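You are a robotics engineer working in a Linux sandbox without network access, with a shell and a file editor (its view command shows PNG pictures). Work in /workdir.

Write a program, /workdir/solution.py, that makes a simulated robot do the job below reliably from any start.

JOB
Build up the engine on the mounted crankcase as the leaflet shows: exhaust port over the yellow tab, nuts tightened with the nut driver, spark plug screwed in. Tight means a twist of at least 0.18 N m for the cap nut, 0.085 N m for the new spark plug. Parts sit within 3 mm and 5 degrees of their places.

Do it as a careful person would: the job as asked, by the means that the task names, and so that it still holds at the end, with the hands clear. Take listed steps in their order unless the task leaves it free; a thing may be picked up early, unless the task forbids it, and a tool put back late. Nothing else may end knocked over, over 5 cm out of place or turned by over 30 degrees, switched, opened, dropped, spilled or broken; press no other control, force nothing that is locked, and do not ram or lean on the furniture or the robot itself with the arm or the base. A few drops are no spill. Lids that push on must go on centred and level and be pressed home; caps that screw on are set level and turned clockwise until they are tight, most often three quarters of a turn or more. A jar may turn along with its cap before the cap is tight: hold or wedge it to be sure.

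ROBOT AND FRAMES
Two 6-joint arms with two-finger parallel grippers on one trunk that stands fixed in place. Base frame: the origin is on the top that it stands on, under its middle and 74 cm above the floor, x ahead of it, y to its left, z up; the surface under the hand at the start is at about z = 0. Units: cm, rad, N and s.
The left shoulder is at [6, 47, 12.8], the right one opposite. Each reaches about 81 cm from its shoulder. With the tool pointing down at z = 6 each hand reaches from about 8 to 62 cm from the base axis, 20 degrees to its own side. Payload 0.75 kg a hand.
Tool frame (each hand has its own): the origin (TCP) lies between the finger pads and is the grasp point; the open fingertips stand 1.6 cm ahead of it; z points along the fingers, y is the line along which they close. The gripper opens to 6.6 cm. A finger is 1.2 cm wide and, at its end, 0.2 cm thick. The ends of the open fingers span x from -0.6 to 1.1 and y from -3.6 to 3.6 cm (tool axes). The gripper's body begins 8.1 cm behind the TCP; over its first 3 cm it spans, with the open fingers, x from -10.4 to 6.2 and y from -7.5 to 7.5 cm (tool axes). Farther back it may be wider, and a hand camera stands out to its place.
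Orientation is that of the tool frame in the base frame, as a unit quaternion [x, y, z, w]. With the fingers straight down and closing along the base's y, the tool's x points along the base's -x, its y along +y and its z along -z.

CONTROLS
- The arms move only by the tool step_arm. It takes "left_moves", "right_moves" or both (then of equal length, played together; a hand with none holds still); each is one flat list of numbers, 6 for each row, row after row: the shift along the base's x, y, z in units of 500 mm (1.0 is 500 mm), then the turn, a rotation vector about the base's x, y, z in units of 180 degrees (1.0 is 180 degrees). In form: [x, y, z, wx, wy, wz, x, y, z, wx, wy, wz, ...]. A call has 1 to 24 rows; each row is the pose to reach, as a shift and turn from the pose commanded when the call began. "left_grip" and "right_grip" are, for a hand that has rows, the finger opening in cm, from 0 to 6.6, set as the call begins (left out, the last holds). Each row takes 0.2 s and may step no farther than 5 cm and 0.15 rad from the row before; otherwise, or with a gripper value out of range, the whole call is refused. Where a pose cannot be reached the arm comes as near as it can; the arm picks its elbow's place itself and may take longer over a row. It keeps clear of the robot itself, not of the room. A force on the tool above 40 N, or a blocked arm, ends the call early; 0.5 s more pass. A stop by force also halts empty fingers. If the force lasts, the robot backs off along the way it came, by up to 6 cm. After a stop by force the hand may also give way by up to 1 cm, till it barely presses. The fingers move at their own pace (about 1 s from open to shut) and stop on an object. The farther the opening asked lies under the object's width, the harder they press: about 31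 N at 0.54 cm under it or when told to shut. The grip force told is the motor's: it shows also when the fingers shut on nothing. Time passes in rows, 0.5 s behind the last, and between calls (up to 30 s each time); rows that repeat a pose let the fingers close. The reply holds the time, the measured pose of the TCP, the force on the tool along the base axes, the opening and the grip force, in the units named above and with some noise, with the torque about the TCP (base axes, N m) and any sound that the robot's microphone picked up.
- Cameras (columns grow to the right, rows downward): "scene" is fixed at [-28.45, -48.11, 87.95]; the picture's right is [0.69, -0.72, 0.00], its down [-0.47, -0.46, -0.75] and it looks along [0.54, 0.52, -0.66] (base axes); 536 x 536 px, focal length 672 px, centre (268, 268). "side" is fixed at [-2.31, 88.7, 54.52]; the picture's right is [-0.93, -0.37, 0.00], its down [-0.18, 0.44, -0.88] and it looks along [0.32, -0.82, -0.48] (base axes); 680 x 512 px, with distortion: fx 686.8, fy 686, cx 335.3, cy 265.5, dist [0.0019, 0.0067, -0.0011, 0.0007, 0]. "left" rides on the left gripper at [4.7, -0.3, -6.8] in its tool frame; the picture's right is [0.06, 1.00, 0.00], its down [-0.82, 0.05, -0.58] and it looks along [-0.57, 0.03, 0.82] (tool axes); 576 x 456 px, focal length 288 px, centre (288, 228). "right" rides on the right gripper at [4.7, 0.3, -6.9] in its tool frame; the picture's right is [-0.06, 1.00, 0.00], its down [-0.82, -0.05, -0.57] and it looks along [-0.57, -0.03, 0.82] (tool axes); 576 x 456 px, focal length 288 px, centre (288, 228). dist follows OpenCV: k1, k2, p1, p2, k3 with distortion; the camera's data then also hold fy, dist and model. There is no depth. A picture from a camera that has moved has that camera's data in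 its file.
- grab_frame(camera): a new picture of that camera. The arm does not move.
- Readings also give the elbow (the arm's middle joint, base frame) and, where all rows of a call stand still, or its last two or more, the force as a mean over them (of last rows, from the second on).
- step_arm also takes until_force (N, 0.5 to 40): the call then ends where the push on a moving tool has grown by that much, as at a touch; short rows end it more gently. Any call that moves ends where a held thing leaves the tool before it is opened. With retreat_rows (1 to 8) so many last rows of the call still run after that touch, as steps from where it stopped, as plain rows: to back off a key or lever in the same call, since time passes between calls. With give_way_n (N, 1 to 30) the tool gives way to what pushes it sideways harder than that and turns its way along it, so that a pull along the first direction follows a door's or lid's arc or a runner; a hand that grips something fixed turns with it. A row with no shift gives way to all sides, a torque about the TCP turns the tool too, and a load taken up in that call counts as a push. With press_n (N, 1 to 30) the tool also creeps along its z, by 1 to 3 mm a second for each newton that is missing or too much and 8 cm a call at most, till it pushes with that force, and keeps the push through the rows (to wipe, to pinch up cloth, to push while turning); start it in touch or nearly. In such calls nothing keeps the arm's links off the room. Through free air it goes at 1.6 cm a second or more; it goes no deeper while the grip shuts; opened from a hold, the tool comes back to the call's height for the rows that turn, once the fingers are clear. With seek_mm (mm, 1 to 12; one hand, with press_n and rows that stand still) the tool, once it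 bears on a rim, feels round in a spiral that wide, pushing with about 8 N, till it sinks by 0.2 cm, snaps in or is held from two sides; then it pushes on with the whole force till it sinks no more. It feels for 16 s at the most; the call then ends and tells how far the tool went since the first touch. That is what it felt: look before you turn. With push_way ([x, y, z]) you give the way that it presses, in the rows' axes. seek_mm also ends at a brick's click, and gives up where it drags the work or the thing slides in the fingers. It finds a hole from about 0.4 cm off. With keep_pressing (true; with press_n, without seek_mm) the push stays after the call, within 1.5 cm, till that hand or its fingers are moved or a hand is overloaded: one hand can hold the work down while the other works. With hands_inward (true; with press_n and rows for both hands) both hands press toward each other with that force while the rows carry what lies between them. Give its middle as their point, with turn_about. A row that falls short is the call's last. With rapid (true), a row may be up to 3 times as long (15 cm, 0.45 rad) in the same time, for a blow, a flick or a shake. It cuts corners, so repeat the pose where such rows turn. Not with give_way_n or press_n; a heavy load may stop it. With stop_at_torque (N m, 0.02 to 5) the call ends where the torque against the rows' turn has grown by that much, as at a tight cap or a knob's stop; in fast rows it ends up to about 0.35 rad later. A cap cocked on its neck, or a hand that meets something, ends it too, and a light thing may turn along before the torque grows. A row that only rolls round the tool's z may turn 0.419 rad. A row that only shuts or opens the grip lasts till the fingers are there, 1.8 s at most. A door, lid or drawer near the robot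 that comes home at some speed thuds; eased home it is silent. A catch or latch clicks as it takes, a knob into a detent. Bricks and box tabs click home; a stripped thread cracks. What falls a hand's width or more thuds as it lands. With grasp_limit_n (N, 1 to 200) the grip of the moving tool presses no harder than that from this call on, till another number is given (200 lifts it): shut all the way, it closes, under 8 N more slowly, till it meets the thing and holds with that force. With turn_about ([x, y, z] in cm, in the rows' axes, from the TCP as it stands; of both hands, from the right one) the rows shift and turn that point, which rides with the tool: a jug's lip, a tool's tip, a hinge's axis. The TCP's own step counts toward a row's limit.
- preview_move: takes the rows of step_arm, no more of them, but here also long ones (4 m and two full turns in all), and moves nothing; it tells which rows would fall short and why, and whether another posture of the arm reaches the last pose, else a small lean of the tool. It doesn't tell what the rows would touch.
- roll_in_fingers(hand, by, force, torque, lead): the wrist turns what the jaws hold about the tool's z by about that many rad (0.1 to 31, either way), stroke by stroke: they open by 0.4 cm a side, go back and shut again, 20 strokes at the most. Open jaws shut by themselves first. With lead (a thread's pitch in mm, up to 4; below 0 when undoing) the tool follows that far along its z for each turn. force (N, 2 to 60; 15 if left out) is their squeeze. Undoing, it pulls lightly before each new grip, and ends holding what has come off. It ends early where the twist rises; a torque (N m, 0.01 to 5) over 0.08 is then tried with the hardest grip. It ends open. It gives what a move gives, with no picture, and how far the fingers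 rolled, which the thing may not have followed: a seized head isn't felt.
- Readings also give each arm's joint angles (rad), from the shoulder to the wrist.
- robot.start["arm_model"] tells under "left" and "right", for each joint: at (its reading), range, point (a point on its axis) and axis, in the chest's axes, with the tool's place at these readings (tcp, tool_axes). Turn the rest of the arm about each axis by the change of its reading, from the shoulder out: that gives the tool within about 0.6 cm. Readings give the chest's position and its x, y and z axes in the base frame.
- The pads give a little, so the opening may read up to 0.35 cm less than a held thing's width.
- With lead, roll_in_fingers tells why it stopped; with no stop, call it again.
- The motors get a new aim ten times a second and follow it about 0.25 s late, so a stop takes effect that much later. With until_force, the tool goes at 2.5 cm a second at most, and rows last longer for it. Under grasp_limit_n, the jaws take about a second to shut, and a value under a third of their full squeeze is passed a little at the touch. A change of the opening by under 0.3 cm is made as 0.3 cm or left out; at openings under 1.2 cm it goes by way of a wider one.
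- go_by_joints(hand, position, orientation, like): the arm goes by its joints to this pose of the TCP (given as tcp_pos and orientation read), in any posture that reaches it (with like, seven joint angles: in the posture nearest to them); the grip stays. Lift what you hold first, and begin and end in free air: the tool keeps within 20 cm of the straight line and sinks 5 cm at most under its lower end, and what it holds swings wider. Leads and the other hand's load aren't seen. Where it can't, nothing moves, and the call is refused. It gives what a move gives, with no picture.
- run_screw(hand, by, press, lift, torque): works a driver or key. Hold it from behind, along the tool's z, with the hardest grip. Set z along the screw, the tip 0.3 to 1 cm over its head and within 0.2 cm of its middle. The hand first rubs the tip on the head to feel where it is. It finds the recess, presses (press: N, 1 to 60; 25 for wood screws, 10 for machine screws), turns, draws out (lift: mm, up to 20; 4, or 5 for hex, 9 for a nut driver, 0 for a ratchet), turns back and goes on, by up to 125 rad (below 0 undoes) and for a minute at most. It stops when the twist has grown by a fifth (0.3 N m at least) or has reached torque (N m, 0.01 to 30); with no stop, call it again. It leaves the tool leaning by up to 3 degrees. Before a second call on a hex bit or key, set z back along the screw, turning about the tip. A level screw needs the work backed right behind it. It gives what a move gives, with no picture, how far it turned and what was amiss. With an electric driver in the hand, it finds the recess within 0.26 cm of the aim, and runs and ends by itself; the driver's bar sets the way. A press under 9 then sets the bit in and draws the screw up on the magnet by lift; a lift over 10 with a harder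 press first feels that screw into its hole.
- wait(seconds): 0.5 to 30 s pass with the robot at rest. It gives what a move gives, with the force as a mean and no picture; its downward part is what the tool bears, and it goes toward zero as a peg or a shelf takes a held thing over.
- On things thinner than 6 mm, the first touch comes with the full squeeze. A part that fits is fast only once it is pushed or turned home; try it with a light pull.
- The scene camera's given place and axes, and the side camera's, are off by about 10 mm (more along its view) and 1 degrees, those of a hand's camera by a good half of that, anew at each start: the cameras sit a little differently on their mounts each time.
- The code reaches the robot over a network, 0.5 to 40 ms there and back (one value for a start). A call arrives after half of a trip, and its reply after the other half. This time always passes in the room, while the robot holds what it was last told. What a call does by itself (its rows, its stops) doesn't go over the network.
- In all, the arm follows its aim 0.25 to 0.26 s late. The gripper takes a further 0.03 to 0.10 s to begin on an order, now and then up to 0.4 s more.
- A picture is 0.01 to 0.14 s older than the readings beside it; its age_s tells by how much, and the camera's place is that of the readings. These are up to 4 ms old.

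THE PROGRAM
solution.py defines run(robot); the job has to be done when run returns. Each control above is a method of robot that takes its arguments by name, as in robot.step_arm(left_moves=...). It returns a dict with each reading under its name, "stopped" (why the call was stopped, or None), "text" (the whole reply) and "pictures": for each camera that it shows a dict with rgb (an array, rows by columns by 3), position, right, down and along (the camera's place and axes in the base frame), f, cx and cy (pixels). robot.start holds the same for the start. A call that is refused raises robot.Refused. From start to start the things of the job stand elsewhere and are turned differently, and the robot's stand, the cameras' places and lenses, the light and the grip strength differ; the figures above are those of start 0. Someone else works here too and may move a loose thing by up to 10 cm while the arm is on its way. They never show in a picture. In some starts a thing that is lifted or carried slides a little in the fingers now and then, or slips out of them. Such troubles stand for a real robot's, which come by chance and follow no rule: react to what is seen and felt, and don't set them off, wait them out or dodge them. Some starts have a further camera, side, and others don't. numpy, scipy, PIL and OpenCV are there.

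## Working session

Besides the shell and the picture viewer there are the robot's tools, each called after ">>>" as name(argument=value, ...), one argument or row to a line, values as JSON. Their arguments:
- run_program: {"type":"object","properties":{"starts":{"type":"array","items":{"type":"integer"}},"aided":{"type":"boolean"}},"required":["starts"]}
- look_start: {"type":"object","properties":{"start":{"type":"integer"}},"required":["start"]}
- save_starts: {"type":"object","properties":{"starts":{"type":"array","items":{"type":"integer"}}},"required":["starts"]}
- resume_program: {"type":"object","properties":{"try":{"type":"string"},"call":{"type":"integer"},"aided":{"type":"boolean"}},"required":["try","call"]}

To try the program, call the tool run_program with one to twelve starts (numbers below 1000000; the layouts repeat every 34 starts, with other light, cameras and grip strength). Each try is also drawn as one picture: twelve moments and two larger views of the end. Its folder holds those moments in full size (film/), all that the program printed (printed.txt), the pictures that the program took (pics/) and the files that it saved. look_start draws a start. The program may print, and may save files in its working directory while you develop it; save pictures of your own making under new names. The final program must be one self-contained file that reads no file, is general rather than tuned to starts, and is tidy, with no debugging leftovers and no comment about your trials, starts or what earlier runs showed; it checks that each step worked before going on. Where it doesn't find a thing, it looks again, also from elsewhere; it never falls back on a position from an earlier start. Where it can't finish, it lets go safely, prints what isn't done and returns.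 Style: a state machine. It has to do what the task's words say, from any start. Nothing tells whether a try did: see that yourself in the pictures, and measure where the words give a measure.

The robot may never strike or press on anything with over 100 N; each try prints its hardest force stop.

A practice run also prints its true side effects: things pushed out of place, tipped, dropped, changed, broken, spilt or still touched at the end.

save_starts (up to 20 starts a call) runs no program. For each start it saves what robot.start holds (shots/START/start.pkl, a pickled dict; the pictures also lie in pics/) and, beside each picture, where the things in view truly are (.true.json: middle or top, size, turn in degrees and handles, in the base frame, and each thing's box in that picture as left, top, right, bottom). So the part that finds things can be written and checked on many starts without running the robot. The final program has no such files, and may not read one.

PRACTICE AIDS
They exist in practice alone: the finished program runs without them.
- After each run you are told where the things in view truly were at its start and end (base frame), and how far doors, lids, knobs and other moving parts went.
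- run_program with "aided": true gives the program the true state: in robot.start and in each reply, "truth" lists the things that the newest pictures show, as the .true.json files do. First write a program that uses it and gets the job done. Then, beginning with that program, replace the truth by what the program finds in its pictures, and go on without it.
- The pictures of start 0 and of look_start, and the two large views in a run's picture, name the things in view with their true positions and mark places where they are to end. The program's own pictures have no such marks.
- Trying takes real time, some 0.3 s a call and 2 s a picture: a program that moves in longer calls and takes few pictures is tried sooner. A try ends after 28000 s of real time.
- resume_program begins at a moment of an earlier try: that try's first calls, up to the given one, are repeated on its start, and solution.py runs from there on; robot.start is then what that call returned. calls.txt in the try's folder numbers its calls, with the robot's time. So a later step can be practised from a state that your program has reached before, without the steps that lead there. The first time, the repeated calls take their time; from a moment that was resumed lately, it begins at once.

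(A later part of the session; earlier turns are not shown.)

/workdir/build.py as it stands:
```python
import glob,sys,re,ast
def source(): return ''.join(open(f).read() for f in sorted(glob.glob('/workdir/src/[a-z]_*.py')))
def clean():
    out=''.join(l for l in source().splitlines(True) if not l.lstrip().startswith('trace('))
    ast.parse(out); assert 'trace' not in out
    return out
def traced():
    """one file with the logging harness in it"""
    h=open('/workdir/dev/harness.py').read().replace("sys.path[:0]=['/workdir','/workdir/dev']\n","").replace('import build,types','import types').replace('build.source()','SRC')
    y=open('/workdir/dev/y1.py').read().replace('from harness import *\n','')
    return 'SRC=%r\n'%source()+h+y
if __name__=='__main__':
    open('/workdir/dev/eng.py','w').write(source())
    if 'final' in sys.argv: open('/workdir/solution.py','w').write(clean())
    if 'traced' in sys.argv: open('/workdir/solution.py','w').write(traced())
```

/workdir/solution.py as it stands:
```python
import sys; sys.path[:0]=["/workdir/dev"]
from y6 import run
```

```bash
cd /workdir && python3 build.py traced; cd dev; for c in "4 head.gasket" "4 head.row" "6 head.row" "12 head.row" "1 barrel" "8 nut.driver" "14 cap.nut.2" "5 spark" "31 spark"; do set -- $c; echo "---- $c"; grep -A400 "XDROP $2" ../runs/031_start$1/log.txt | awk '{print} /XGIVEUP/{exit}' | grep -v "miss \|anchor\|  look\|located [pgd]\|lead \|== \|brown" | uniq -f2 | head -${N:-11} | cut -c1-150; done
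```

```text
---- 4 head.gasket
[280 501s] XDROP head gasket row 12 of 24 [27.96 10.33 22.67] 0.266
[282 506s] TROUBLE the left arm was stopped on its way
[288 514s]    truth [33.8, 5.4, 0.7] [0.0, 1.4] yaw -52.0 tilt 12 mine [27.87 10.21  0.07]
[292 521s] leaning 0.127 [28.08  9.95  1.42] 36.262
[292 521s] confirm head gasket 0.067 31.123 tint -0.181 [ 0.59 -0.13  0.02] [-0.01  0.06  0.69]
[295 527s]    truth [33.8, 5.4, 0.7] [0.0, 1.4] yaw -52.0 tilt 12 mine [27.87 10.21  0.07]
[301 539s] located head gasket 1.01 0.734
[304 546s]    truth [33.8, 5.4, 0.7] [0.0, 1.4] yaw -52.0 tilt 12 mine [33.85  5.82  0.15]
[306 549s] leaning 0.994 [33.77  5.84  0.72] 12.276
[306 549s] confirm head gasket 0.994 461.0 tint 0.26 [-0. -0.  0.] [ 0.02 -0.03 -0.01]
[343 610s] located head gasket 1.045 0.663
---- 4 head.row
[689 1299s] XDROP head row 10 of 12 [22.59  2.36 19.59] 0.603
[691 1301s] TROUBLE the left arm was stopped on its way
[697 1309s]    truth [22.4, 2.1, 18.9] [17.6, 20.2] yaw 25.0 tilt 0 mine [22.02  2.17 16.77]
[699 1312s] leaning 0.448 [22.11  2.25 16.01] 10.132
[699 1312s] confirm head 0.4 204.697 tint 0.0 [ 0.46 -0.01 -0.04] [ 0.09 -0.03 -2.07]
[702 1318s]    truth [22.4, 2.1, 18.9] [17.6, 20.2] yaw 25.0 tilt 0 mine [22.02  2.17 16.77]
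[710 1335s] located head 0.413 0.482
[713 1342s]    truth [22.4, 2.1, 18.9] [17.6, 20.2] yaw 25.0 tilt 0 mine [34.72  6.83  1.31]
[715 1346s] leaning 0.167 [34.66  6.65  0.1 ] 10.196
[715 1346s] confirm head 0.117 54.351 tint 0.0 [-0.02 -0.4   0.01] [-0.03  0.03 -0.18]
[752 1407s] located head 0.576 0.591
---- 6 head.row
[382 715s] XDROP head row 11 of 21 [-1.54  8.78 40.46] 63.769
[384 718s] TROUBLE the right arm was stopped on its way
[391 733s]    truth [-4.7, 5.9, 3.0] [-0.2, 6.1] yaw 19.0 tilt 96 mine [-1.6   8.52  1.31]
[394 738s] leaning 0.115 [-1.69  8.04  2.2 ] 23.022
[394 738s] confirm head 0.078 39.956 tint 0.0 [0.53 0.06 0.01] [ 0.12 -0.01  3.41]
[397 746s]    truth [-4.7, 5.9, 3.0] [-0.2, 6.1] yaw 19.0 tilt 96 mine [-1.6   8.52  1.31]
[403 758s] located head 0.293 0.328
[408 772s]    truth [-4.7, 5.9, 3.0] [-0.2, 6.1] yaw 19.0 tilt 96 mine [-1.71 -0.28  0.51]
[411 779s] leaning 0.323 [-1.51 -0.09  1.54] 35.39
[411 779s] confirm head 0.231 115.942 tint 0.0 [0.16 0.63 0.01] [0.07 0.03 3.4 ]
[450 844s] located head 0.485 0.502
---- 12 head.row
[323 629s] XDROP head row 9 of 13 [37.77 -6.44 22.41] 26.57
[325 632s] TROUBLE the left arm was stopped on its way
[331 644s]    truth [42.7, -14.3, 1.3] [0.0, 2.6] yaw 165.0 tilt 180 mine [37.74 -6.61  1.31]
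[335 651s] leaning 0.049 [36.9  -6.44  1.23] 20.797
[335 651s] confirm head 0.027 14.643 tint 0.0 [-0.89 -0.12  0.02] [ 0.    0.02 -0.16]
[339 658s]    truth [42.7, -14.3, 1.3] [0.0, 2.6] yaw 165.0 tilt 180 mine [37.74 -6.61  1.31]
[346 672s] located head 0.598 0.636
[348 678s]    truth [42.7, -14.3, 1.3] [0.0, 2.6] yaw 165.0 tilt 180 mine [ 42.57 -14.1    2.44]
[350 682s] leaning 0.743 [ 42.56 -14.06   2.68] 0.721
[350 682s] confirm head 0.743 367.685 tint 0.0 [-0.  0. -0.] [ 0.01  0.02 -0.  ]
[350 682s] off seat [ 15.78 -11.23 -14.06] [ -0.21   1.02 -15.03]
---- 1 barrel
[163 328s] XDROP barrel row 10 of 13 [16.75  9.89 32.62] 54.044
[165 331s] TROUBLE the right arm was stopped on its way
[171 343s]    truth [-2.0, 9.8, 3.4] [-1.0, 7.8] yaw 115.0 tilt 118 mine [16.69  9.83  2.7 ]
[173 347s] leaning 0.004 [17.8  10.16  3.89] 16.604
[173 347s] confirm barrel 0.002 1.01 tint -0.21 [ 0.41  0.04 -0.  ] [-0.   -0.   -0.56]
[175 351s]    truth [-2.0, 9.8, 3.4] [-1.0, 7.8] yaw 115.0 tilt 118 mine [16.69  9.83  2.7 ]
[180 362s] located barrel 0.31 0.379
[180 362s] located barrel 0.207 0.232
[183 369s]    truth [-2.0, 9.8, 3.4] [-1.0, 7.8] yaw 115.0 tilt 118 mine [1.84 9.68 4.5 ]
[186 374s] leaning 0.188 [2.02 9.35 4.52] 11.4
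[186 374s] confirm barrel 0.164 76.853 tint 0.007 [-0.37  0.05  0.01] [ 0.03 -0.05  1.53]
---- 8 nut.driver
[593 1066s] XDROP nut driver row 2 of 4 [ 27.58 -38.01   9.97] 0.298
[595 1068s] TROUBLE the right arm was stopped on its way
[602 1078s]    truth [22.8, -35.8, 1.3] [-0.6, 3.3] yaw -40.0 tilt 90 mine [ 27.52 -37.92   8.42]
[604 1082s] leaning 0.266 [ 27.26 -35.76   8.59] 24.254
[604 1082s] confirm nut driver 0.173 135.939 tint -0.311 [0.05 0.1  0.13] [-0.3  -0.21  0.33]
[607 1089s]    truth [22.8, -35.8, 1.3] [-0.6, 3.3] yaw -40.0 tilt 90 mine [ 27.52 -37.92   8.42]
[616 1105s] located nut driver 1.077 0.846
[618 1111s]    truth [22.8, -35.8, 1.3] [-0.6, 3.3] yaw -40.0 tilt 90 mine [ 22.35 -35.84   1.31]
[621 1115s] leaning 0.62 [ 22.32 -35.85   1.32] 90.019
[621 1115s] confirm nut driver 0.624 491.941 tint 1.0 [ 0. -0.  0.] [ 0.   -0.   -0.01]
[621 1115s] off seat [ 12.41 -35.33 -15.99] [ 66.72 -60.48   4.24]
---- 14 cap.nut.2
[437 788s] XDROP cap nut 2 row 12 of 15 [33.85  0.31 23.09] 1.091
[439 790s] TROUBLE the right arm was stopped on its way
[447 811s]    truth [27.1, -7.8, 0.7] [0.0, 1.3] yaw -89.0 tilt 90 mine [33.71  0.49  0.72]
[449 812s] located cap nut 2 0.26 0.327
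[453 820s]    truth [27.1, -7.8, 0.7] [0.0, 1.3] yaw -89.0 tilt 90 mine [33.71  0.49  0.72]
[463 841s]    truth [33.9, 3.6, 18.1] [17.2, 19.0] yaw -121.0 tilt 93 mine [33.23  8.65  1.52]
[468 850s] located cap nut 2 0.405 0.472
[473 858s]    truth [27.1, -7.8, 0.7] [0.0, 1.3] yaw -89.0 tilt 90 mine [31.41  8.33  1.42]
[473 858s] ends [(105, -0.01, np.float64(0.0)), (97, 0.0, np.float64(-0.0))]
[473 858s] confirm cap nut 2 0.436 246.934 tint 0.0 [ 0.   -0.   -0.03] [-0.13  0.12  0.17]
[473 858s] off seat [ -2.79   4.83 -16.01] [89.37  5.75  5.16]
---- 5 spark
[699 1370s] XDROP spark plug row 3 of 6 [ 41.79 -21.82  13.63] 88.996
[701 1372s] TROUBLE the right arm was stopped on its way
[706 1380s]    truth [47.0, -11.0, 1.0] [0.0, 1.9] yaw -98.0 tilt 90 mine [ 40.47 -19.81   0.96]
[709 1385s] located spark plug -0.024 0.004
[712 1392s]    truth [47.0, -11.0, 1.0] [0.0, 1.9] yaw -98.0 tilt 90 mine [ 40.47 -19.81   0.96]
[719 1406s]    truth [47.0, -11.0, 1.0] [0.0, 1.9] yaw -98.0 tilt 90 mine [ 48.39 -10.21   0.  ]
[721 1408s] located spark plug 1.147 0.8
[721 1408s] off seat [ 27.91 -13.05 -16.39] [-17.26 -88.42   5.  ]
[721 1408s] TROUBLE no hand can take or push the spark plug as it lies
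[725 1418s]    truth [47.0, -11.0, 1.0] [0.0, 1.9] yaw -98.0 tilt 90 mine [ 47.33 -10.28   0.95]
[727 1420s] located spark plug 1.166 0.816
---- 31 spark
[611 1094s] XDROP spark plug row 2 of 6 [21.34 -6.41 10.15] 88.836
[613 1097s] TROUBLE the right arm was stopped on its way
[619 1104s]    truth [18.0, -1.1, 1.0] [0.0, 1.9] yaw -100.0 tilt 90 mine [18.72 -7.11  1.08]
[622 1110s] located spark plug 0.464 0.098
[625 1115s]    truth [18.0, -1.1, 1.0] [0.0, 1.9] yaw -100.0 tilt 90 mine [18.72 -7.11  1.08]
[632 1130s]    truth [18.0, -1.1, 1.0] [0.0, 1.9] yaw -100.0 tilt 90 mine [19.2  -0.99  0.  ]
[634 1131s] located spark plug 1.133 0.786
[634 1131s] off seat [  3.77  -8.61 -16.39] [-19.87 -87.79   3.86]
[634 1131s] TROUBLE no hand can take or push the spark plug as it lies
[638 1148s]    truth [18.0, -1.1, 1.0] [0.0, 1.9] yaw -100.0 tilt 90 mine [17.88 -0.97  1.03]
[640 1149s] located spark plug 1.125 0.775
```

```bash
cd /workdir; ls; wc -l src/*; cat build.py; ls runs | tail -30
```

```text
__pycache__
build.py
dev
mont.py
pics
runs
shots
solution.py
src
start0
view
   117 src/a_geometry.py
   252 src/b_arm.py
   130 src/c_view.py
   158 src/d_calibrate.py
   129 src/e_outline.py
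   159 src/f_things.py
    77 src/g_find.py
   122 src/h_plan.py
   212 src/i_scene.py
   161 src/j_plan.py
   251 src/k_cell.py
   338 src/l_hands.py
   199 src/m_job.py
  2305 total
import glob,sys,re,ast
def source(): return ''.join(open(f).read() for f in sorted(glob.glob('/workdir/src/[a-z]_*.py')))
def clean():
    out=''.join(l for l in source().splitlines(True) if not l.lstrip().startswith('trace('))
    ast.parse(out); assert 'trace' not in out
    return out
def traced():
    """one file with the logging harness in it"""
    h=open('/workdir/dev/harness.py').read().replace("sys.path[:0]=['/workdir','/workdir/dev']\n","").replace('import build,types','import types').replace('build.source()','SRC')
    y=open('/workdir/dev/y1.py').read().replace('from harness import *\n','')
    return 'SRC=%r\n'%source()+h+y
if __name__=='__main__':
    open('/workdir/dev/eng.py','w').write(source())
    if 'final' in sys.argv: open('/workdir/solution.py','w').write(clean())
    if 'traced' in sys.argv: open('/workdir/solution.py','w').write(traced())
027_start225
027_start226
027_start227
027_start230
027_start232
027_start237
030_start1054
030_start239
030_start240
030_start241
030_start243
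030_start252
030_start256
030_start261
030_start263
030_start267
030_start612
030_start782
031_start1
031_start11
031_start12
031_start14
031_start2
031_start23
031_start29
031_start31
031_start4
031_start5
031_start6
031_start8
```

```bash
cd /workdir; cat src/k_cell.py
```

```text
# ----------------------------------------------------------------------------- moving about and looking

# Poses of the left hand that together show its half of the table: x, y, z, yaw, pitch and lean.
SURVEY = [(37, 44, 30, 90, -5, 0), (29, 17, 30, 80, 25, 0), (17, 22, 30, 40, 25, 0), (28, 33, 30, -30, -5, -15),
          (30, 36, 30, -90, 25, 15), (16, 13, 30, 160, -5, 0), (38, 16, 30, 180, 25, 15), (35, 25, 30, 180, 25, 0)]
ANY_PITCH, ANY_TURN = (15, 0, 28, -12, -25), (0, 20, -20, 45, -45, 90, -90, 135, -135, 180)


class Hold:
    """A thing in a hand: its pose in the tool's frame, and the tool's axes that were level and upright when it was taken."""

    def __init__(self, arm, thing):
        self.arm, self.thing, self.width, self.origin = arm, thing, arm.width, thing.pose
        self.pose = arm.tool.inv() @ thing.pose
        self.pose.p[1] -= self.pose(thing.centre)[1]
        up = unit(arm.tool.R[2] * (1, 0, 1))
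        self.axes, self.pads = np.c_[np.cross(Y, up), Y, up], self.pose(thing.grip.height * Z)

    @property
    def grasp(self):
        return Grasp(self.pose.inv(), self.width, 0)

    @property
    def where(self):
        return self.arm.tool @ self.pose

    def tool_for(self, seat, height):
        """The hand's pose that has the thing at a height over a seat."""
        return seat.raised(height) @ self.pose.inv()

    def guesses(self, lost):
        """Poses that the thing may have slid or swung to in the fingers; if it is lost, it may have slid all the way."""
        thing, pose, (along, _, up) = self.thing, self.pose, self.axes.T
        guesses = [pose.moved(shift * along) for shift in (0.2, -0.2)] + [pose @ upright(0 * Z, SIXTH / 2)] * (thing.turns == 6)
        if not thing.small:
            room = 2 * thing.centre[2] - pose.local(self.pads)[2]
            guesses += [pose.moved(-drop * up) for drop in np.arange(-1.2, room if lost else min(room, 1.3), 0.3)]
        angles = np.outer(np.arange(8, 41 if thing.small else 65, 8), (DEG, -DEG)).ravel()
        return guesses + [Pose(self.pads, turn(angle * Y)) @ Pose(-self.pads) @ pose for angle in angles]

    def measure(self, view, enough):
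        """Fits the thing's pose to a view of this hand's camera. Unless enough of its outline is found, it may have slid far."""
        thing = self.thing
        trace("   held at", self.pose.p) if not setattr(self, "before", self.pose) and False else None

        def fit_from(guess, reaches=(6, 4, 2.5, 2) if thing.small else (16, 12, 8, 6, 4, 2.5, 2)):
            return fit_outline([view], thing.shape, view.tool @ guess, thing.grip.play, reaches, view.tool.R @ self.axes)

        for _ in range(3):
            near = max(fit_from(self.pose, (4, 2.5, 2)), fit_from(self.pose), key=lambda fit: fit.merit)
            guesses = self.guesses(near.share < 0.45) if thing.small or near.share < enough else []
            far = max(map(fit_from, guesses), key=lambda fit: fit.merit, default=near)
            best = far if far.merit > (1.15 if thing.small else 1.06) * near.merit else near
            if best.share > 0.3:
                self.pose = view.tool.inv() @ best.pose
            if best is near or thing.small or not 0.3 < best.share < 0.6:
                break
        trace("in hand", self.before.to(self.pose)[:3], self.before.to(self.pose)[3:] / DEG, best.share, best.count, self.arm.width)
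        return best


class Lookout:
    """Moves the hands among the things, and finds the things with the hands' cameras."""

    def __init__(self, robot):
        self.arms = [Arm(robot, "left"), Arm(robot, "right")]
        self.scene, self.hold = Scene(), None
        self.views, self.finger_views = [], []
        self.engine_error = {}

    def other(self, arm):
        return self.arms[arm.side == "left"]

    def park(self, arm):
        goal = Pose((30, -50 * arm.sign, 32), pointing_down(0))
        if norm(arm.tool.p - goal.p) > 5:
            self.travel(arm, goal)

    def travel(self, arm, goal, grip=None):
        """Takes a hand, with what it holds, to a pose on a clear way."""
        if goal.p[1] * arm.sign > -32:
            self.park(self.other(arm))
        carried = [self.hold.thing] if self.hold else []
        load = self.hold.pose(self.hold.thing.points) if self.hold and self.hold.arm is arm else None
        room = Room(self.scene.bulk(*carried) + arm_boxes(self.other(arm)))
        for margin in (2.5, 1.8, 1.2, 0.8, 0.5):
            way = route(arm, room, goal, max(arm.width, grip or 0), load, margin)
            if way:
                trace("   route", margin, len(way)) if margin < 2.5 else None
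                for q in way:
                    arm.swing(arm.tool_at(q), grip, margin / 2.5)
                return
        raise Trouble("the %s arm has no clear way" % arm.side)

    def sweep(self, shift=0.0):
        """Views of the whole table from high above, by one hand after the other."""
        views = []
        for arm in self.arms:
            self.park(arm)
        for arm in self.arms:
            mirror = -arm.sign
            for k, (x, y, z, yaw, pitch, lean) in enumerate(SURVEY):
                tilt = pointing_down(mirror * (yaw + 4 * shift) * DEG, pitch * DEG, mirror * lean * DEG)
                arm.swing(Pose((x, mirror * (y + shift), z), tilt), OPEN)
                views.append(arm.look())
                if k == 0 and len(self.finger_views) < 2:
                    arm.set_grip(2.0)
                    self.finger_views.append(arm.look())
                    arm.set_grip(OPEN)
            arm.swing(Pose((30, 50 * mirror, 32), pointing_down(0)))
        return views

    def viewpoint(self, arm, point, yaw, distance, pitches=ANY_PITCH, turns=ANY_TURN):
        """A clear pose from which the arm's camera sees the point, with the hand as near to the yaw as may be."""
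        room = Room(self.scene.bulk())
        for farther, aside, pitch in itertools.product((0, 4, 9), turns, pitches):
            R, eye = pointing_down(yaw + aside * DEG, pitch * DEG), arm.camera_on_tool()
            tool = Pose(point - R @ eye((distance + farther) * unit(vec(0, -0.3, 1))), R)
            sight = np.linspace(point, tool(eye.p), 24)
            inside = room.distance(sight) < 0
            if strain(arm, tool) < 0.5 and room.clearance(arm, tool, OPEN) > 1.5 and not inside[np.argmin(inside):].any():
                return tool
        return None

    def look_at(self, point, distance, asides=(0,), yaw=None, **options):
        """Views of a point by the nearer hand, turned aside from a yaw or from the way that it reaches out."""
        for arm in sorted(self.arms, key=lambda arm: norm(arm.shoulder - point)):
            ahead, views = np.arctan2(*(point - arm.shoulder)[1::-1]) if yaw is None else yaw, []
            for aside in asides:
                tool = self.viewpoint(arm, point, ahead + aside * DEG, distance, **options)
                if tool is not None:
                    self.travel(arm, tool, OPEN)
                    views.append(arm.look())
            if views:
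                return views
        return []

    def survey(self):
        """Calibrates the arms and finds the things."""
        for arm in self.arms:
            arm.anchor()
        self.views += self.sweep(len(self.views) / 8)
        for arm in self.arms:
            balance_colours(arm, [view for view in self.views + self.finger_views if view.arm is arm])
        calibrate(self.arms, self.views, self.finger_views)
        self.scene.find_all(self.views)

    def measure_crankcase(self):
        """Takes close views of the studs from all round, and notes how each arm is off there."""
        crankcase, close = self.scene.crankcase, []
        point = crankcase.pose((0, 0, 14.5))
        for arm in self.arms:
            outward = np.arctan2(*(point - arm.shoulder)[1::-1])
            for aside, pitches in ((0, (-10, -25)), (60, (10, -10, -25)), (120, (25, 35)), (-60, (-10, -25)), (-120, (25, 35))):
                tool = self.viewpoint(arm, point, outward + aside * DEG, 15, pitches, np.sign(aside) * vec(0, -15, -30))
                if tool is not None:
                    self.travel(arm, tool, OPEN)
                    close.append(arm.look())
        calibrate(self.arms, self.views + close, self.finger_views)
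        fit = fit_outline(close, crankcase.shape, crankcase.pose, vec(1, 1, 0.1, 0.002, 0.002, 0.1), (10, 8, 6, 4, 3, 2))
        trace("crank", fit.pose.p, fit.pose.yaw / DEG, fit.share, len(close))
        if fit.share < 0.35:
            raise Trouble("the studs are not to be seen")
        crankcase.pose = fit.pose
        for arm in self.arms:
            own = [view for view in close if view.arm is arm] or close
            seen = fit_outline(own, crankcase.shape, fit.pose, vec(0.2, 0.2, 0.2, 0.003, 0.003, 0.02), (3, 2, 2)).pose
            self.engine_error[arm.side] = seen @ fit.pose.inv()
            trace("crank", arm.side, fit.pose.to(seen)[:3])

    def confirm(self, thing, views, shift=0.3, rise=0.05, tilt=0.01, least=None):
        """Refits a thing near its known pose. Returns whether the views show it there."""
        guesses = [thing.pose] + [thing.pose.moved(0.7 * shift * way) for way in (X, Y, -X, -Y)]
        reaches = (5, 3, 2) if thing.small else (10, 7, 4, 2.5, 2)
        fit = max((fit_outline(views, thing.shape, guess, vec(shift, shift, rise, tilt, tilt, 0.1), reaches) for guess in guesses),
                  key=lambda fit: fit.merit)
        tint = self.scene.tint(thing, fit.pose, views)
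        trace("confirm", thing.name, fit.share, fit.count, "tint", tint, thing.pose.to(fit.pose)[:3], thing.pose.to(fit.pose)[3:] / DEG)
        if fit.share < (least or thing.least) or fit.count < 15 or (thing in self.scene.gaskets and tint < 0.35):
            return False
        thing.pose = fit.pose
        return True

    def inspect(self, thing, disturbed):
        """Looks closely at where a thing should be, and measures how it lies. Returns whether it is there."""
        point = thing.pose(thing.centre)
        if not thing.small:
            views = self.look_at(point, 11 + thing.radius, (0, 90) if disturbed else (0,),
                                 pitches=(-25, -15, -35) if thing is self.scene.driver else ANY_PITCH)
            if views and disturbed:
                thing.pose = self.scene.leaning(thing, views)
            return bool(views) and self.confirm(thing, views, 0.6, 0.1) and (thing is not self.scene.barrel or self.find_port(views))
        if any(norm((point - place)[:2]) < 0.5 for place in self.scene.dismissed):
            return False
        views = self.look_at(point, 12, (0, 90))
        if not views or point[2] > DECK:
            return bool(views) and self.confirm(thing, views, 0.2, 0.3)
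        fit = self.scene.locate(thing, Chart(views, point[:2] - thing.radius - 1.2, point[:2] + thing.radius + 1.2, 0.05), 2)
        if fit is None or fit.trust < 0.3:
            return False
        for nut in self.scene.nuts:
            if nut.pose is not None and norm(nut.pose(nut.centre) - fit.pose(thing.centre)) < 1:
                nut.pose = None
        thing.pose = fit.pose
        return thing is self.scene.plug or self.tell_ends(thing, views)

    def find_port(self, views):
        """Finds the side of the barrel that has the exhaust port, by seeing it there or by not seeing it elsewhere."""
        barrel, unseen = self.scene.barrel, []
        if barrel.pose.tilt > 1:
            barrel.pose = self.scene.toppled_barrel(views + self.look_at(barrel.pose(barrel.centre), 17, (-90, 180)))
            return True
        for pose in [barrel.pose @ spin for spin in seats_round(0 * Z, 4)]:
            if self.scene.port_shows(pose, views) is None:
                views = views + self.look_at(pose((-4.3, 0, 3.2)), 14, yaw=pose.yaw, pitches=(-15, -5, -25), turns=(0, 20, -20, 40, -40))
            shows = self.scene.port_shows(pose, views)
            if shows:
                barrel.pose = pose
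                return True
            unseen += [pose] * (shows is None)
        barrel.pose = unseen[0] if unseen else barrel.pose
        return bool(unseen)

    def tell_ends(self, nut, views):
        """Finds out at which end a cap nut is open."""
        axis = nut.pose.R[:, 2]
        if abs(axis[2]) < 0.7:
            for way in (axis, -axis):
                views = views + self.look_at(nut.pose(nut.centre), 12, yaw=np.arctan2(way[1], way[0]),
                                             pitches=(-20, -10, -30), turns=(0, 20, -20, 35, -35))
        nut.pose = right_way_round(nut, views)
        return self.confirm(nut, views, 0.15)

    def search(self, thing):
        """Looks for a thing round its last place, then all over the table. If in vain, later looks ask for less."""
        last = thing.pose
        for near in ([] if last is None else [np.r_[last(thing.centre)[:2], 0.5]]) + [None]:
            if near is None:
                chart = Chart(self.sweep(3.0), *TABLE, 0.14)
            else:
                chart = Chart(self.look_at(near, 24, (0, 100, -100)), near[:2] - 15, near[:2] + 15, 0.12)
            for pose in self.scene.candidates(thing, chart) if chart.views else []:
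                thing.pose = pose
                if self.inspect(thing, disturbed=True):
                    return
                self.scene.dismissed.append(pose(thing.centre))
            thing.pose = None
        thing.pose, thing.least, self.scene.dismissed = last, max(0.88 * thing.least, 0.33), []
        raise Trouble("the %s is nowhere to be seen" % thing.name)
```

```bash
cd /workdir; cat src/i_scene.py src/j_plan.py
```

```text
# ----------------------------------------------------------------------------- where everything is


class Scene:
    """The things on the table, and how to find them in views."""

    def __init__(self):
        self.crankcase, self.leaflet = make_crankcase(), make_leaflet()
        self.rest, self.board = make_gasket_rest(), make_board("peg board", 8.5, 5, 1.6)
        self.stand = make_board("driver stand", 3.6, 3.6, STAND_TOP, [ring(1.09, STAND_TOP)])
        self.gaskets = [make_gasket("base gasket", 2.14, GREEN), make_gasket("head gasket", 2.04, BROWN)]
        self.barrel, self.head, self.plug, self.driver = make_barrel(), make_head(), make_plug(), make_driver()
        self.nuts = [make_nut(k + 1) for k in range(4)]
        self.supports = [self.crankcase, self.board, self.rest, self.stand]
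        self.things = [*self.supports, self.leaflet, *self.gaskets, self.barrel, self.head, self.driver, self.plug, *self.nuts]
        self.dismissed = []

    def bulk(self, *ignored):
        return ROBOT_BOXES + [item for thing in self.things if thing not in ignored for item in thing.bulk()]

    def level(self, thing, point):
        """How high the thing's underside is if its middle is at a point."""
        for support in self.supports:
            if support.pose is not None and thing not in self.supports:
                high = support.boxes[0].high
                if np.all(abs(support.pose.local(np.r_[point[:2], 0])[:2]) < high[:2]):
                    held = {(self.rest, gasket): REST_TOP for gasket in self.gaskets} | {(self.stand, self.driver): STAND_FLOOR}
                    return held.get((support, thing), high[2])
        return 0.0

    def tint(self, thing, pose, views):
        """How well the colours in the views bear out a pose."""
        total = 0.0
        for point, colour in thing.tints:
            seen = [view.colours(pose([point]))[0] @ colour for view in views if view.shows(view.project(pose(point)))
                    and (thing is not self.barrel or not thing.shape.hides(np.array([point]), pose.local(view.camera.p))[0])]
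            total += np.median(seen) if seen else np.nan
        return float(np.clip(np.nan_to_num(total), -1, 1))

    def locate(self, thing, chart, count=3, heights=(0,), rests=None):
        """The best fit of a thing anywhere on a chart, at some heights over the top that it would lie on."""
        grid = [chart.place(column, row) for column in range(0, chart.size[0], 10) for row in range(0, chart.size[1], 10)]
        reach = max(2 * chart.cell, thing.radius / 25) * FOCAL / min(view.camera.p[2] for view in chart.views)
        best, room = (-np.inf, None), Room(self.bulk(thing))
        for rest, level, height in itertools.product(rests or thing.rests, {self.level(thing, point) for point in grid}, heights):
            rest = (Pose(-rest(thing.centre) * (1, 1, 0)) @ rest).raised(level + height)
            period = 2 * np.pi / (thing.turns if abs(rest.R[2, 2]) > 0.9 else 1)
            for _, guess in chart.search(thing.shape, rest, period, count):
                middle = guess(thing.centre)
                if abs(self.level(thing, middle) - level) > 0.1 or (height > 0 and room.distance(middle[None])[0] < -0.5):
                    continue
                fit = fit_outline(chart.views, thing.shape, guess, vec(0.3, 0.3, 0.05, 0.003, 0.003, 0.05), (reach + 1, reach / 2 + 2, 2))
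                for k in range(round(2 * np.pi / period)):
                    pose = fit.pose @ upright((0, 0, 0), k * period)
                    score = fit.trust + 0.4 * self.tint(thing, pose, chart.views)
                    best = max(best, (score, Fit(pose, fit.share, fit.count)), key=lambda item: item[0])
        trace("located", thing.name, best[0], best[1] and best[1].share)
        return best[1]

    def leaning(self, thing, views):
        """The pose of a thing that may have come to rest on something, higher than thought and aslant."""
        standing, lowest = thing is self.driver and thing.pose.tilt < 1, thing.pose(thing.points)[:, 2].min()
        middle = Pose(thing.pose.p if standing else thing.pose(thing.shape.samples[:, 0].mean(0)))
        guesses = [thing.pose] + [middle.moved(0 * X, size * DEG * turn(k * np.pi / 4 * Z) @ X) @ middle.inv() @ thing.pose
                                  for size in (5, 11, 19) for k in range(8)]
        guesses += [guess.raised(lowest - guess(thing.points)[:, 2].min()) for guess in guesses[9:]]
        fit = max((fit_outline(views, thing.shape, guess, vec(1, 1, 1, 0.2, 0.2, 0.2), (14, 10, 7, 4, 2.5, 2)) for guess in guesses),
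                  key=lambda fit: fit.merit)
        flat = upright(np.r_[fit.pose.p[:2], self.level(thing, fit.pose.p)], fit.pose.yaw)
        trace("leaning", fit.share, fit.pose(thing.centre), fit.pose.tilt / DEG)
        if fit.share < thing.least:
            return thing.pose
        return flat if thing is not self.driver and norm(fit.pose.p - flat.p) < 0.22 else fit.pose

    def port_shows(self, pose, views):
        """Whether the barrel is browner than its fins where a pose has its port; None if no view shows that side."""
        spots = np.array([(-3.3, y, z) for y in (-0.9, -0.3, 0.3, 0.9) for z in (2.3, 2.7)])
        port, fins, room = pose(spots), pose(spots * (0.9, 1, 0) + 4.4 * Z), Room(self.bulk(self.barrel))
        seen = [np.median(view.colours(port) @ BROWN) - np.median(view.colours(fins) @ BROWN) for view in views
                if unit(view.camera.p - port[2]) @ pose.R[:, 0] < -0.25 and view.shows(view.project(np.r_[port, fins])).all()
                and room.distance(np.linspace(port.mean(0), view.camera.p, 40)).min() > 0.3]
        trace("port", pose.yaw / DEG, np.array(seen))
        return max(seen) > 0.2 if seen else None

    def toppled_barrel(self, views):
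        """The pose of the barrel on its side. Its fins fit at several places, and only its port tells its ends and sides apart."""
        shape, spots = self.barrel.shape, np.array(list(itertools.product((-3.7, -4.05), (-1.2, 0, 1.2), (1.0, 1.4, 1.8))))

        def port_votes(pose):
            colours = np.concatenate([view.colours(pose(spots))[view.shows(view.project(pose(spots)))
                                                                & ~shape.hides(spots * (0.94, 1, 1), pose.local(view.camera.p))] for view in views])
            trace("brown", pose.R[:, 0], pose.R[:, 2], len(colours), np.sum((colours @ BROWN > 0.5) & (colours @ BRIGHT < 4.4)))
            return np.where((colours @ BROWN > 0.5) & (colours @ BRIGHT < 4.4), 2, -1).sum() - 50 * (pose(spots)[:, 2].min() < -0.3)

        pose = self.barrel.pose
        for _ in range(2):
            pose = max((fit_outline(views, shape, pose @ Pose(shift * Z), vec(0.5, 0.5, 0.5, 0.1, 0.1, 0.1), (7, 5, 3, 2.5, 2))
                        for shift in np.arange(-5, 6) * 0.14), key=lambda fit: fit.merit).pose
            pose = max((pose @ end @ spin for end in (Pose(), upside_down(BARREL)) for spin in seats_round(0 * Z, 4)), key=port_votes)
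        return pose

    def oddness(self, view, ignored):
        """How much each pixel stands out from the bare top that it should show, and where that can be told."""
        labels = np.ones((ROWS, COLUMNS), np.uint8)
        for k, support in enumerate(self.supports):
            for pose, low, high in support.bulk()[:1]:
                view.paint(labels, pose(box_points(low, high, 6)), 0)
                view.paint(labels, pose(square(*high)), k + 2)
        tops = [support.boxes[0][1] for support in self.supports]
        for pose, low, high in self.bulk(*ignored):
            if not any(low is top for top in tops):
                view.paint(labels, pose(box_points(low, high, 6)), 0)
        image = np.log(view.rgb + np.float32(12))
        odd, usable = np.zeros((2, ROWS, COLUMNS), np.float32)
        for label in np.unique(labels[labels > 0]):
            region = cv2.erode((labels == label) * view.free, np.ones((5, 5))).astype(np.float32)
            plain = region * (table_mask(view.rgb) if label == 1 else 1)
            fair = plain
            for _ in range(3):
                difference = image - smooth(image * plain[..., None], 14) / (smooth(plain, 14)[..., None] + 1e-4)
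                light = difference.mean(-1)
                here = np.minimum(np.hypot(norm(difference - light[..., None]) / 0.16, np.maximum(light, 0) / 0.5), 1)
                plain = fair * (1.05 - here)
            odd, usable = odd + region * here, usable + region
        return odd, usable * view.weight()

    def leads(self, chart, sought, size):
        """Places on the chart where something small lies that is not accounted for, the likeliest first."""
        maps = [self.oddness(view, sought) for view in chart.views]
        found = []
        for level in (0.0, PLATE_TOP, self.board.boxes[0].high[2]):
            odd = sum(chart.warp(view, value * weight, level + 1.15) for view, (value, weight) in zip(chart.views, maps))
            seen = sum(chart.warp(view, weight, level + 1.15) for view, (_, weight) in zip(chart.views, maps))
            middle, around = (smooth(odd, sigma / chart.cell) / (smooth(seen, sigma / chart.cell) + 0.15) for sigma in (size, 2.5))
            score = middle - around
            found += [(score[row, column], np.r_[chart.place(column, row), level]) for row, column in peaks(score, 0.7 / chart.cell, 40)
                      if self.level(sought[0], chart.place(column, row)) == level]
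        places = []
        for score, place in sorted(found, key=lambda item: -item[0]):
            if score > 0.2 and all(norm((place - other)[:2]) > 1.2 for other in places + self.dismissed):
                places.append(place)
                trace("lead", score, place)
        return places

    def follow_supports(self, chart):
        """Notes if a loose support that was on the chart has been moved."""
        for support in self.supports[1:]:
            fit = self.locate(support, chart) if chart.covers(support.pose.p) else None
            if fit and fit.share > support.least and fit.count > 25 and norm(fit.pose.p - support.pose.p) > 0.7:
                trace("moved", support.name, fit.pose.p - support.pose.p, fit.share, fit.count)
                support.pose = fit.pose

    def candidates(self, thing, chart):
        """Poses on a chart at which a lost thing may be, the likeliest first."""
        self.follow_supports(chart)
        if thing.small:
            centred = Pose(-thing.centre) if thing is self.plug else Pose()
            return [upright(place) @ centred for place in self.leads(chart, [thing], 0.7 if thing is self.plug else 0.28)[:5]]
        fits = [self.locate(thing, chart, heights=(0,) if thing is self.driver else (0, -0.8, 0.9, 1.8, 2.7, 4, 5.4))]
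        if thing is self.barrel:
            fits.append(self.locate(thing, chart, heights=(0, 0.7), rests=[lying(3.0)]))
        return [fit.pose for fit in sorted(filter(None, fits), key=lambda fit: -fit.share)]

    def find_all(self, views):
        """Finds the things on the table. The small ones are placed only roughly."""
        chart = Chart(views, *TABLE, 0.14)
        for thing in [*self.supports, self.leaflet, *self.gaskets, self.barrel, self.head, self.driver]:
            home = self.rest if thing in self.gaskets else self.stand if thing is self.driver else None
            fit = self.locate(thing, chart.around(home.pose.p, home.radius + 2) if home else chart)
            if fit is None or fit.share < (0.15 if thing is self.driver else 0.3):
                raise Trouble("the %s is not to be seen" % thing.name)
            thing.pose = fit.pose
        if self.leaflet.pose.local(0 * Z)[1] > 0:
            self.leaflet.pose = self.leaflet.pose @ upright(0 * Z, np.pi)
        fits = [self.locate(self.plug, chart.around(place, 5)) for place in self.leads(chart, [self.plug], 0.7)[:2]]
        self.plug.pose = max(filter(None, fits), key=lambda fit: fit.share, default=Fit(None, 0, 0)).pose
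        for nut, place in zip(self.nuts, self.leads(chart, self.nuts, 0.28)):
            nut.pose = upright(place)

    def rim(self, thing, pose):
        """The height of the studs, the nut or the stand that a thing is on or in."""
        for base, radius, rim in ((self.crankcase, 3.6, STUD_TOP + NUT * (thing is self.driver)), (self.stand, 1.5, STAND_TOP)):
            if norm(base.pose.local(pose.p)[:2]) < radius:
                return rim
        return 0.0

    def lift_for(self, thing, pose):
        """How far a thing has to be lifted straight up from a pose to be free."""
        return max(self.level(thing, pose(thing.centre)) + HOVER, self.rim(thing, pose) + 1.2) - pose(thing.points)[:, 2].min()

    def rise_over(self, thing, tool):
        """How far a hand at a thing has to rise for its fingertips to be level with the top of it and its place."""
        return max(thing.pose(thing.points)[:, 2].max(), self.rim(thing, thing.pose)) - tool(finger_points(0))[:, 2].min()


def hole_shows(pose, views):
    """How much darker than its rim the middle of a cap nut's open end is, in the views that face that end."""
    middle, rim = pose(np.r_[ring(0.1, 0.02, 6), ring(0.24, 0.02, 12)]), pose(ring(0.53, 0.02, 18))
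    darker = [np.median(view.colours(rim).mean(1)) - np.median(view.colours(middle).mean(1)) for view in views
              if unit(view.camera.p - pose.p) @ pose.R[:, 2] < -0.35]
    return np.mean(darker) if darker else 0.0


def right_way_round(nut, views):
    """A cap nut's pose, kept or turned end over end, as its outline and its hole tell."""
    along, spread = nut.pose.R[:, 2] * (1, 1, 0), vec(0.15, 0.15, 0.05, 0.01, 0.01, 0.1)
    fits = [max((fit_outline(views, nut.shape, pose.moved(shift * along), spread, (5, 3, 2)) for shift in (-0.3, 0, 0.3)),
                key=lambda fit: fit.merit) for pose in (nut.pose, nut.pose @ Pose(NUT * Z, turn(np.pi * Y)))]
    trace("ends", [(round(fit.merit), round(float(hole_shows(fit.pose, views)), 2), round(fit.pose.R[2, 2], 1)) for fit in fits])
    return max(fits, key=lambda fit: np.log(fit.merit + 1) + 4 * hole_shows(fit.pose, views)).pose


# ----------------------------------------------------------------------------- choosing a hand and a grasp

Plan = collections.namedtuple("Plan", "cost arm grasp seat")
HOVER, LEAST_LIFT, SHOVE = 2.0, 1.0, 4.5


class Place:
    """Where a thing is to go: poses on a base, which it enters from above over a depth, some with a twist.

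    entry is the method of the hands that gets the thing in.
    """

    def __init__(self, base, poses, depth=0.0, entry=None, twist=0.0):
        self.base, self.poses, self.depth, self.entry, self.twist = base, poses, depth, entry, twist

    def seats(self):
        return [(self.base.pose if self.base else Pose()) @ pose for pose in self.poses]


def seats_round(point, count):
    return [upright(point, k * 2 * np.pi / count) for k in range(count)]


class Planner:
    """Weighs the ways to take a thing and to put it down among the other things.

    tried are hand poses used before; reserve is the room kept for a grasp that turns out otherwise than planned.
    """

    def __init__(self, scene, arms, thing, tried, reserve):
        self.arms, self.thing, self.tried, self.reserve, self.known = arms, thing, tried, reserve, {}
        self.touch = 0.1 if thing in scene.gaskets else 0.0
        self.things, self.room = Room(scene.bulk(thing)), Room(scene.bulk(thing) + [box(200, 200, -9, 0)])

    def effort(self, arm, poses, width, touch=0.0, risk=0.2):
        """How awkward some poses of the hand are. The fingers may touch by so much, and at a high cost risk more."""
        cost = max(strain(arm, pose) for pose in poses)
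        if cost < np.inf and np.all(abs(np.diff([arm.joints_for(pose) for pose in poses], axis=0)) < 1.2):
            fingers, body = np.min([self.room.gaps(arm, pose, width) for pose in poses], 0)
            spare = min(fingers + touch - 0.02, (body - 0.5) / 2)
            if spare > -risk:
                return cost + max(0, 1 - fingers / 0.35) + 2 * max(0, 1 - body / 2.5) + FORCED * (spare < 0)
        return np.inf

    def way_out(self, arm, tool, pose):
        """Poses of the empty hand on its way up from the thing."""
        rise = max(pose(self.thing.points)[:, 2].max() - tool(TIP)[2], 0)
        return [over(arm, tool, height) for height in (1, rise / 2 + 1, rise + HOVER)]

    def taking(self, arm, grasp, pose, lift):
        tool = pose @ grasp.tool
        if tool.R[2, 2] > -0.45 or not arm.reaches(tool):
            return np.inf
        poses = [tool.raised(lift), tool] + self.way_out(arm, tool, pose)
        repeats = sum(norm(change[:3]) < 1.5 and norm(change[3:]) < 20 * DEG for change in map(tool.to, self.tried))
        return grasp.cost + 3 * (1 + tool.R[2, 2]) + 1.5 * repeats + self.effort(arm, poses, self.thing.opening(grasp), self.touch)

    def putting(self, arm, grasp, place, seat):
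        """The cost of setting the thing on a seat with a grasp."""
        tool = seat @ grasp.tool
        if tool.R[2, 2] > -0.1 or abs(tool.R[2, 1]) > 0.3:
            return np.inf
        key = (arm.side, *np.round(np.r_[tool.p, tool.R.ravel()], 2))
            poses = [tool.raised(place.depth + HOVER), tool.raised(place.depth), tool]
            poses += [about(seat.p, -share * place.twist) @ tool for share in (0.5, 1) if place.twist]
            self.known[key] = np.inf
            if all(arm.reaches(pose, -LEEWAY) for pose in poses):
                leave = (0.15 - self.reserve, 0.0) if place.twist else (0.15, 0.2)
                effort = self.effort(arm, poses + self.way_out(arm, poses[-1], seat), self.thing.opening(grasp), *leave)
                blind = max(0, -tool.R[2, 0] - 0.2)
                self.known[key] = effort + 2 * (1 + tool.R[2, 2]) + 2 * blind

    def best_seat(self, arm, grasp, place):
        return min(((self.putting(arm, grasp, place, seat), seat) for seat in place.seats()), key=lambda item: item[0])

    def transfer(self, pose, place, lift, good=0.0, limit=FORCED):
        """The best plan for one hand to take the thing from a pose to a place, or None. The search ends at a good cost."""
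        options = [(grasp.cost + 3 * (1 + (pose.R @ grasp.tool.R)[2, 2]), grasp) for grasp in self.thing.grasps()]
        best = Plan(limit, None, None, None)
        for (least, grasp), arm in itertools.product(sorted(options, key=lambda item: item[0]), self.arms):
            if max(least, good) < best.cost and any((seat.R @ grasp.tool.R)[2, 2] < -0.1 for seat in place.seats()):
                cost = self.taking(arm, grasp, pose, lift)
                if cost < best.cost:
                    more, seat = self.best_seat(arm, grasp, place)
                    best = min(best, Plan(cost + more, arm, grasp, seat), key=lambda plan: plan.cost)
        return best if best.arm else None

    def free_places(self, near, rests):
        """Clear places on the table, for each of the ways to rest, with a seat for each heading."""
        spots = np.array([(x, y, 0.0) for x in range(12, 48, 3) for y in range(-36, 37, 3)])
        spots = spots[(self.things.distance(spots) > self.thing.radius + 4.5) & (norm(spots - near * (1, 1, 0)) > 3)]
        for spot in sorted(spots, key=lambda spot: norm(spot - near) + abs(spot[1]) / 2)[:21:10]:
            for rest in rests:
                centred = Pose(-rest(self.thing.centre) * (1, 1, 0)) @ rest
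                yield [seat @ centred for seat in seats_round(spot, 8)]

    def stop_at(self, seats):
        """A place on the table with these seats, and with those that look the same."""
        return Place(None, [seat @ spin for seat in seats for spin in seats_round(0 * Z, self.thing.turns)])

    def relay(self, pose, place, lift):
        """A plan that takes the thing to a spot on the table, if possible one from which it can go on to the place."""
        first = None
        for seats in self.free_places(pose.p, self.thing.rests):
            plan = self.transfer(pose, self.stop_at(seats), lift, 3.0)
            first = first or plan
            if plan:
                onward = [(plan.cost, seat) for seat in seats for plan in [self.transfer(seat, place, HOVER, 3.0)] if plan]
                for _, seat in sorted(onward, key=lambda item: item[0]):
                    plan = self.transfer(pose, self.stop_at([seat]), lift)
                    if plan:
                        return plan
        return first

    def shove(self, opening):
        """How the fingertips can push the thing from behind into the open: (arm, first tool pose, shift)."""
        pose, own, best = self.thing.pose, Room(self.thing.bulk()), (FORCED,)
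        points, middle = pose(self.thing.points) + 0.3 * Z, pose(self.thing.centre)
        target = np.r_[middle[:2], min(middle[2], points[:, 2].min() + 0.3)]
        for heading in np.arange(0, 360, 15) * DEG:
            way = turn(heading * Z) @ X
            gaps = [self.things.distance(points + far * way).min() for far in np.linspace(0, SHOVE, 7)]
            if min(gaps) < min(gaps[0], 0.5) - 0.15:
                continue
            crowding = 2 * max(4 - gaps[-1], 0) + 0.2 * norm(middle + SHOVE * way - 30 * X)
            for arm, yaw, pitch in itertools.product(self.arms, (0, np.pi), (0, -20, -35)):
                tool = hand_at(target, heading + yaw, pitch * np.cos(yaw) * DEG)
                while own.distance(tool(finger_points(opening))).min() < 0.6:
                    tool = tool.moved(-0.3 * way)
                poses = self.way_out(arm, tool, pose)[::-1] + [tool.moved(far * way) for far in np.linspace(0, SHOVE, 4)]
                cost = crowding + (pitch == 0) + self.effort(arm, poses + self.way_out(arm, poses[-1], pose), opening, self.touch)
                best = min(best, (cost, arm, tool, SHOVE * way), key=lambda item: item[0])
        if best[0] == FORCED:
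            raise Trouble("no hand can take or push the %s as it lies" % self.thing.name)
        trace("shove", best[0], best[1].side, best[2].p, best[2].R[:, 2], best[3])
        return best[1:]

    def strokes(self, pose):
        """The hand and the grasp that turn the thing farthest where it stands: (arm, first tool pose, angle, grasp)."""
        height, depths, widths = self.thing.grip[:3]
        best = (-np.inf,)
        for arm, pitch in itertools.product(self.arms, (0, -15, -30, -45, -60)):
            grasp = Grasp(hand_at(height * Z, 0, pitch * DEG) @ Pose(depths[0] * Z), widths[0], 0)
            run, last = [], None
            for yaw in np.arange(720, 0, -10) * DEG:
                tool = upright(pose.p, yaw) @ grasp.tool
                q = arm.joints_for(tool)
                if not arm.reaches(tool, 0.07) or self.effort(arm, [tool], self.thing.opening(grasp)) >= FORCED:
                    run = []
                    continue
                run, last = (run if run and abs(q - last).max() < 0.6 else []) + [tool], q
                merit = (len(run) - 1) * 10 + pitch
                if merit > best[0]:
                    best = (merit, arm, run[0], (len(run) - 1) * 10 * DEG, grasp)
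        if best[0] == -np.inf:
            raise Trouble("no hand can turn the %s" % self.thing.name)
        return best[1:]
```

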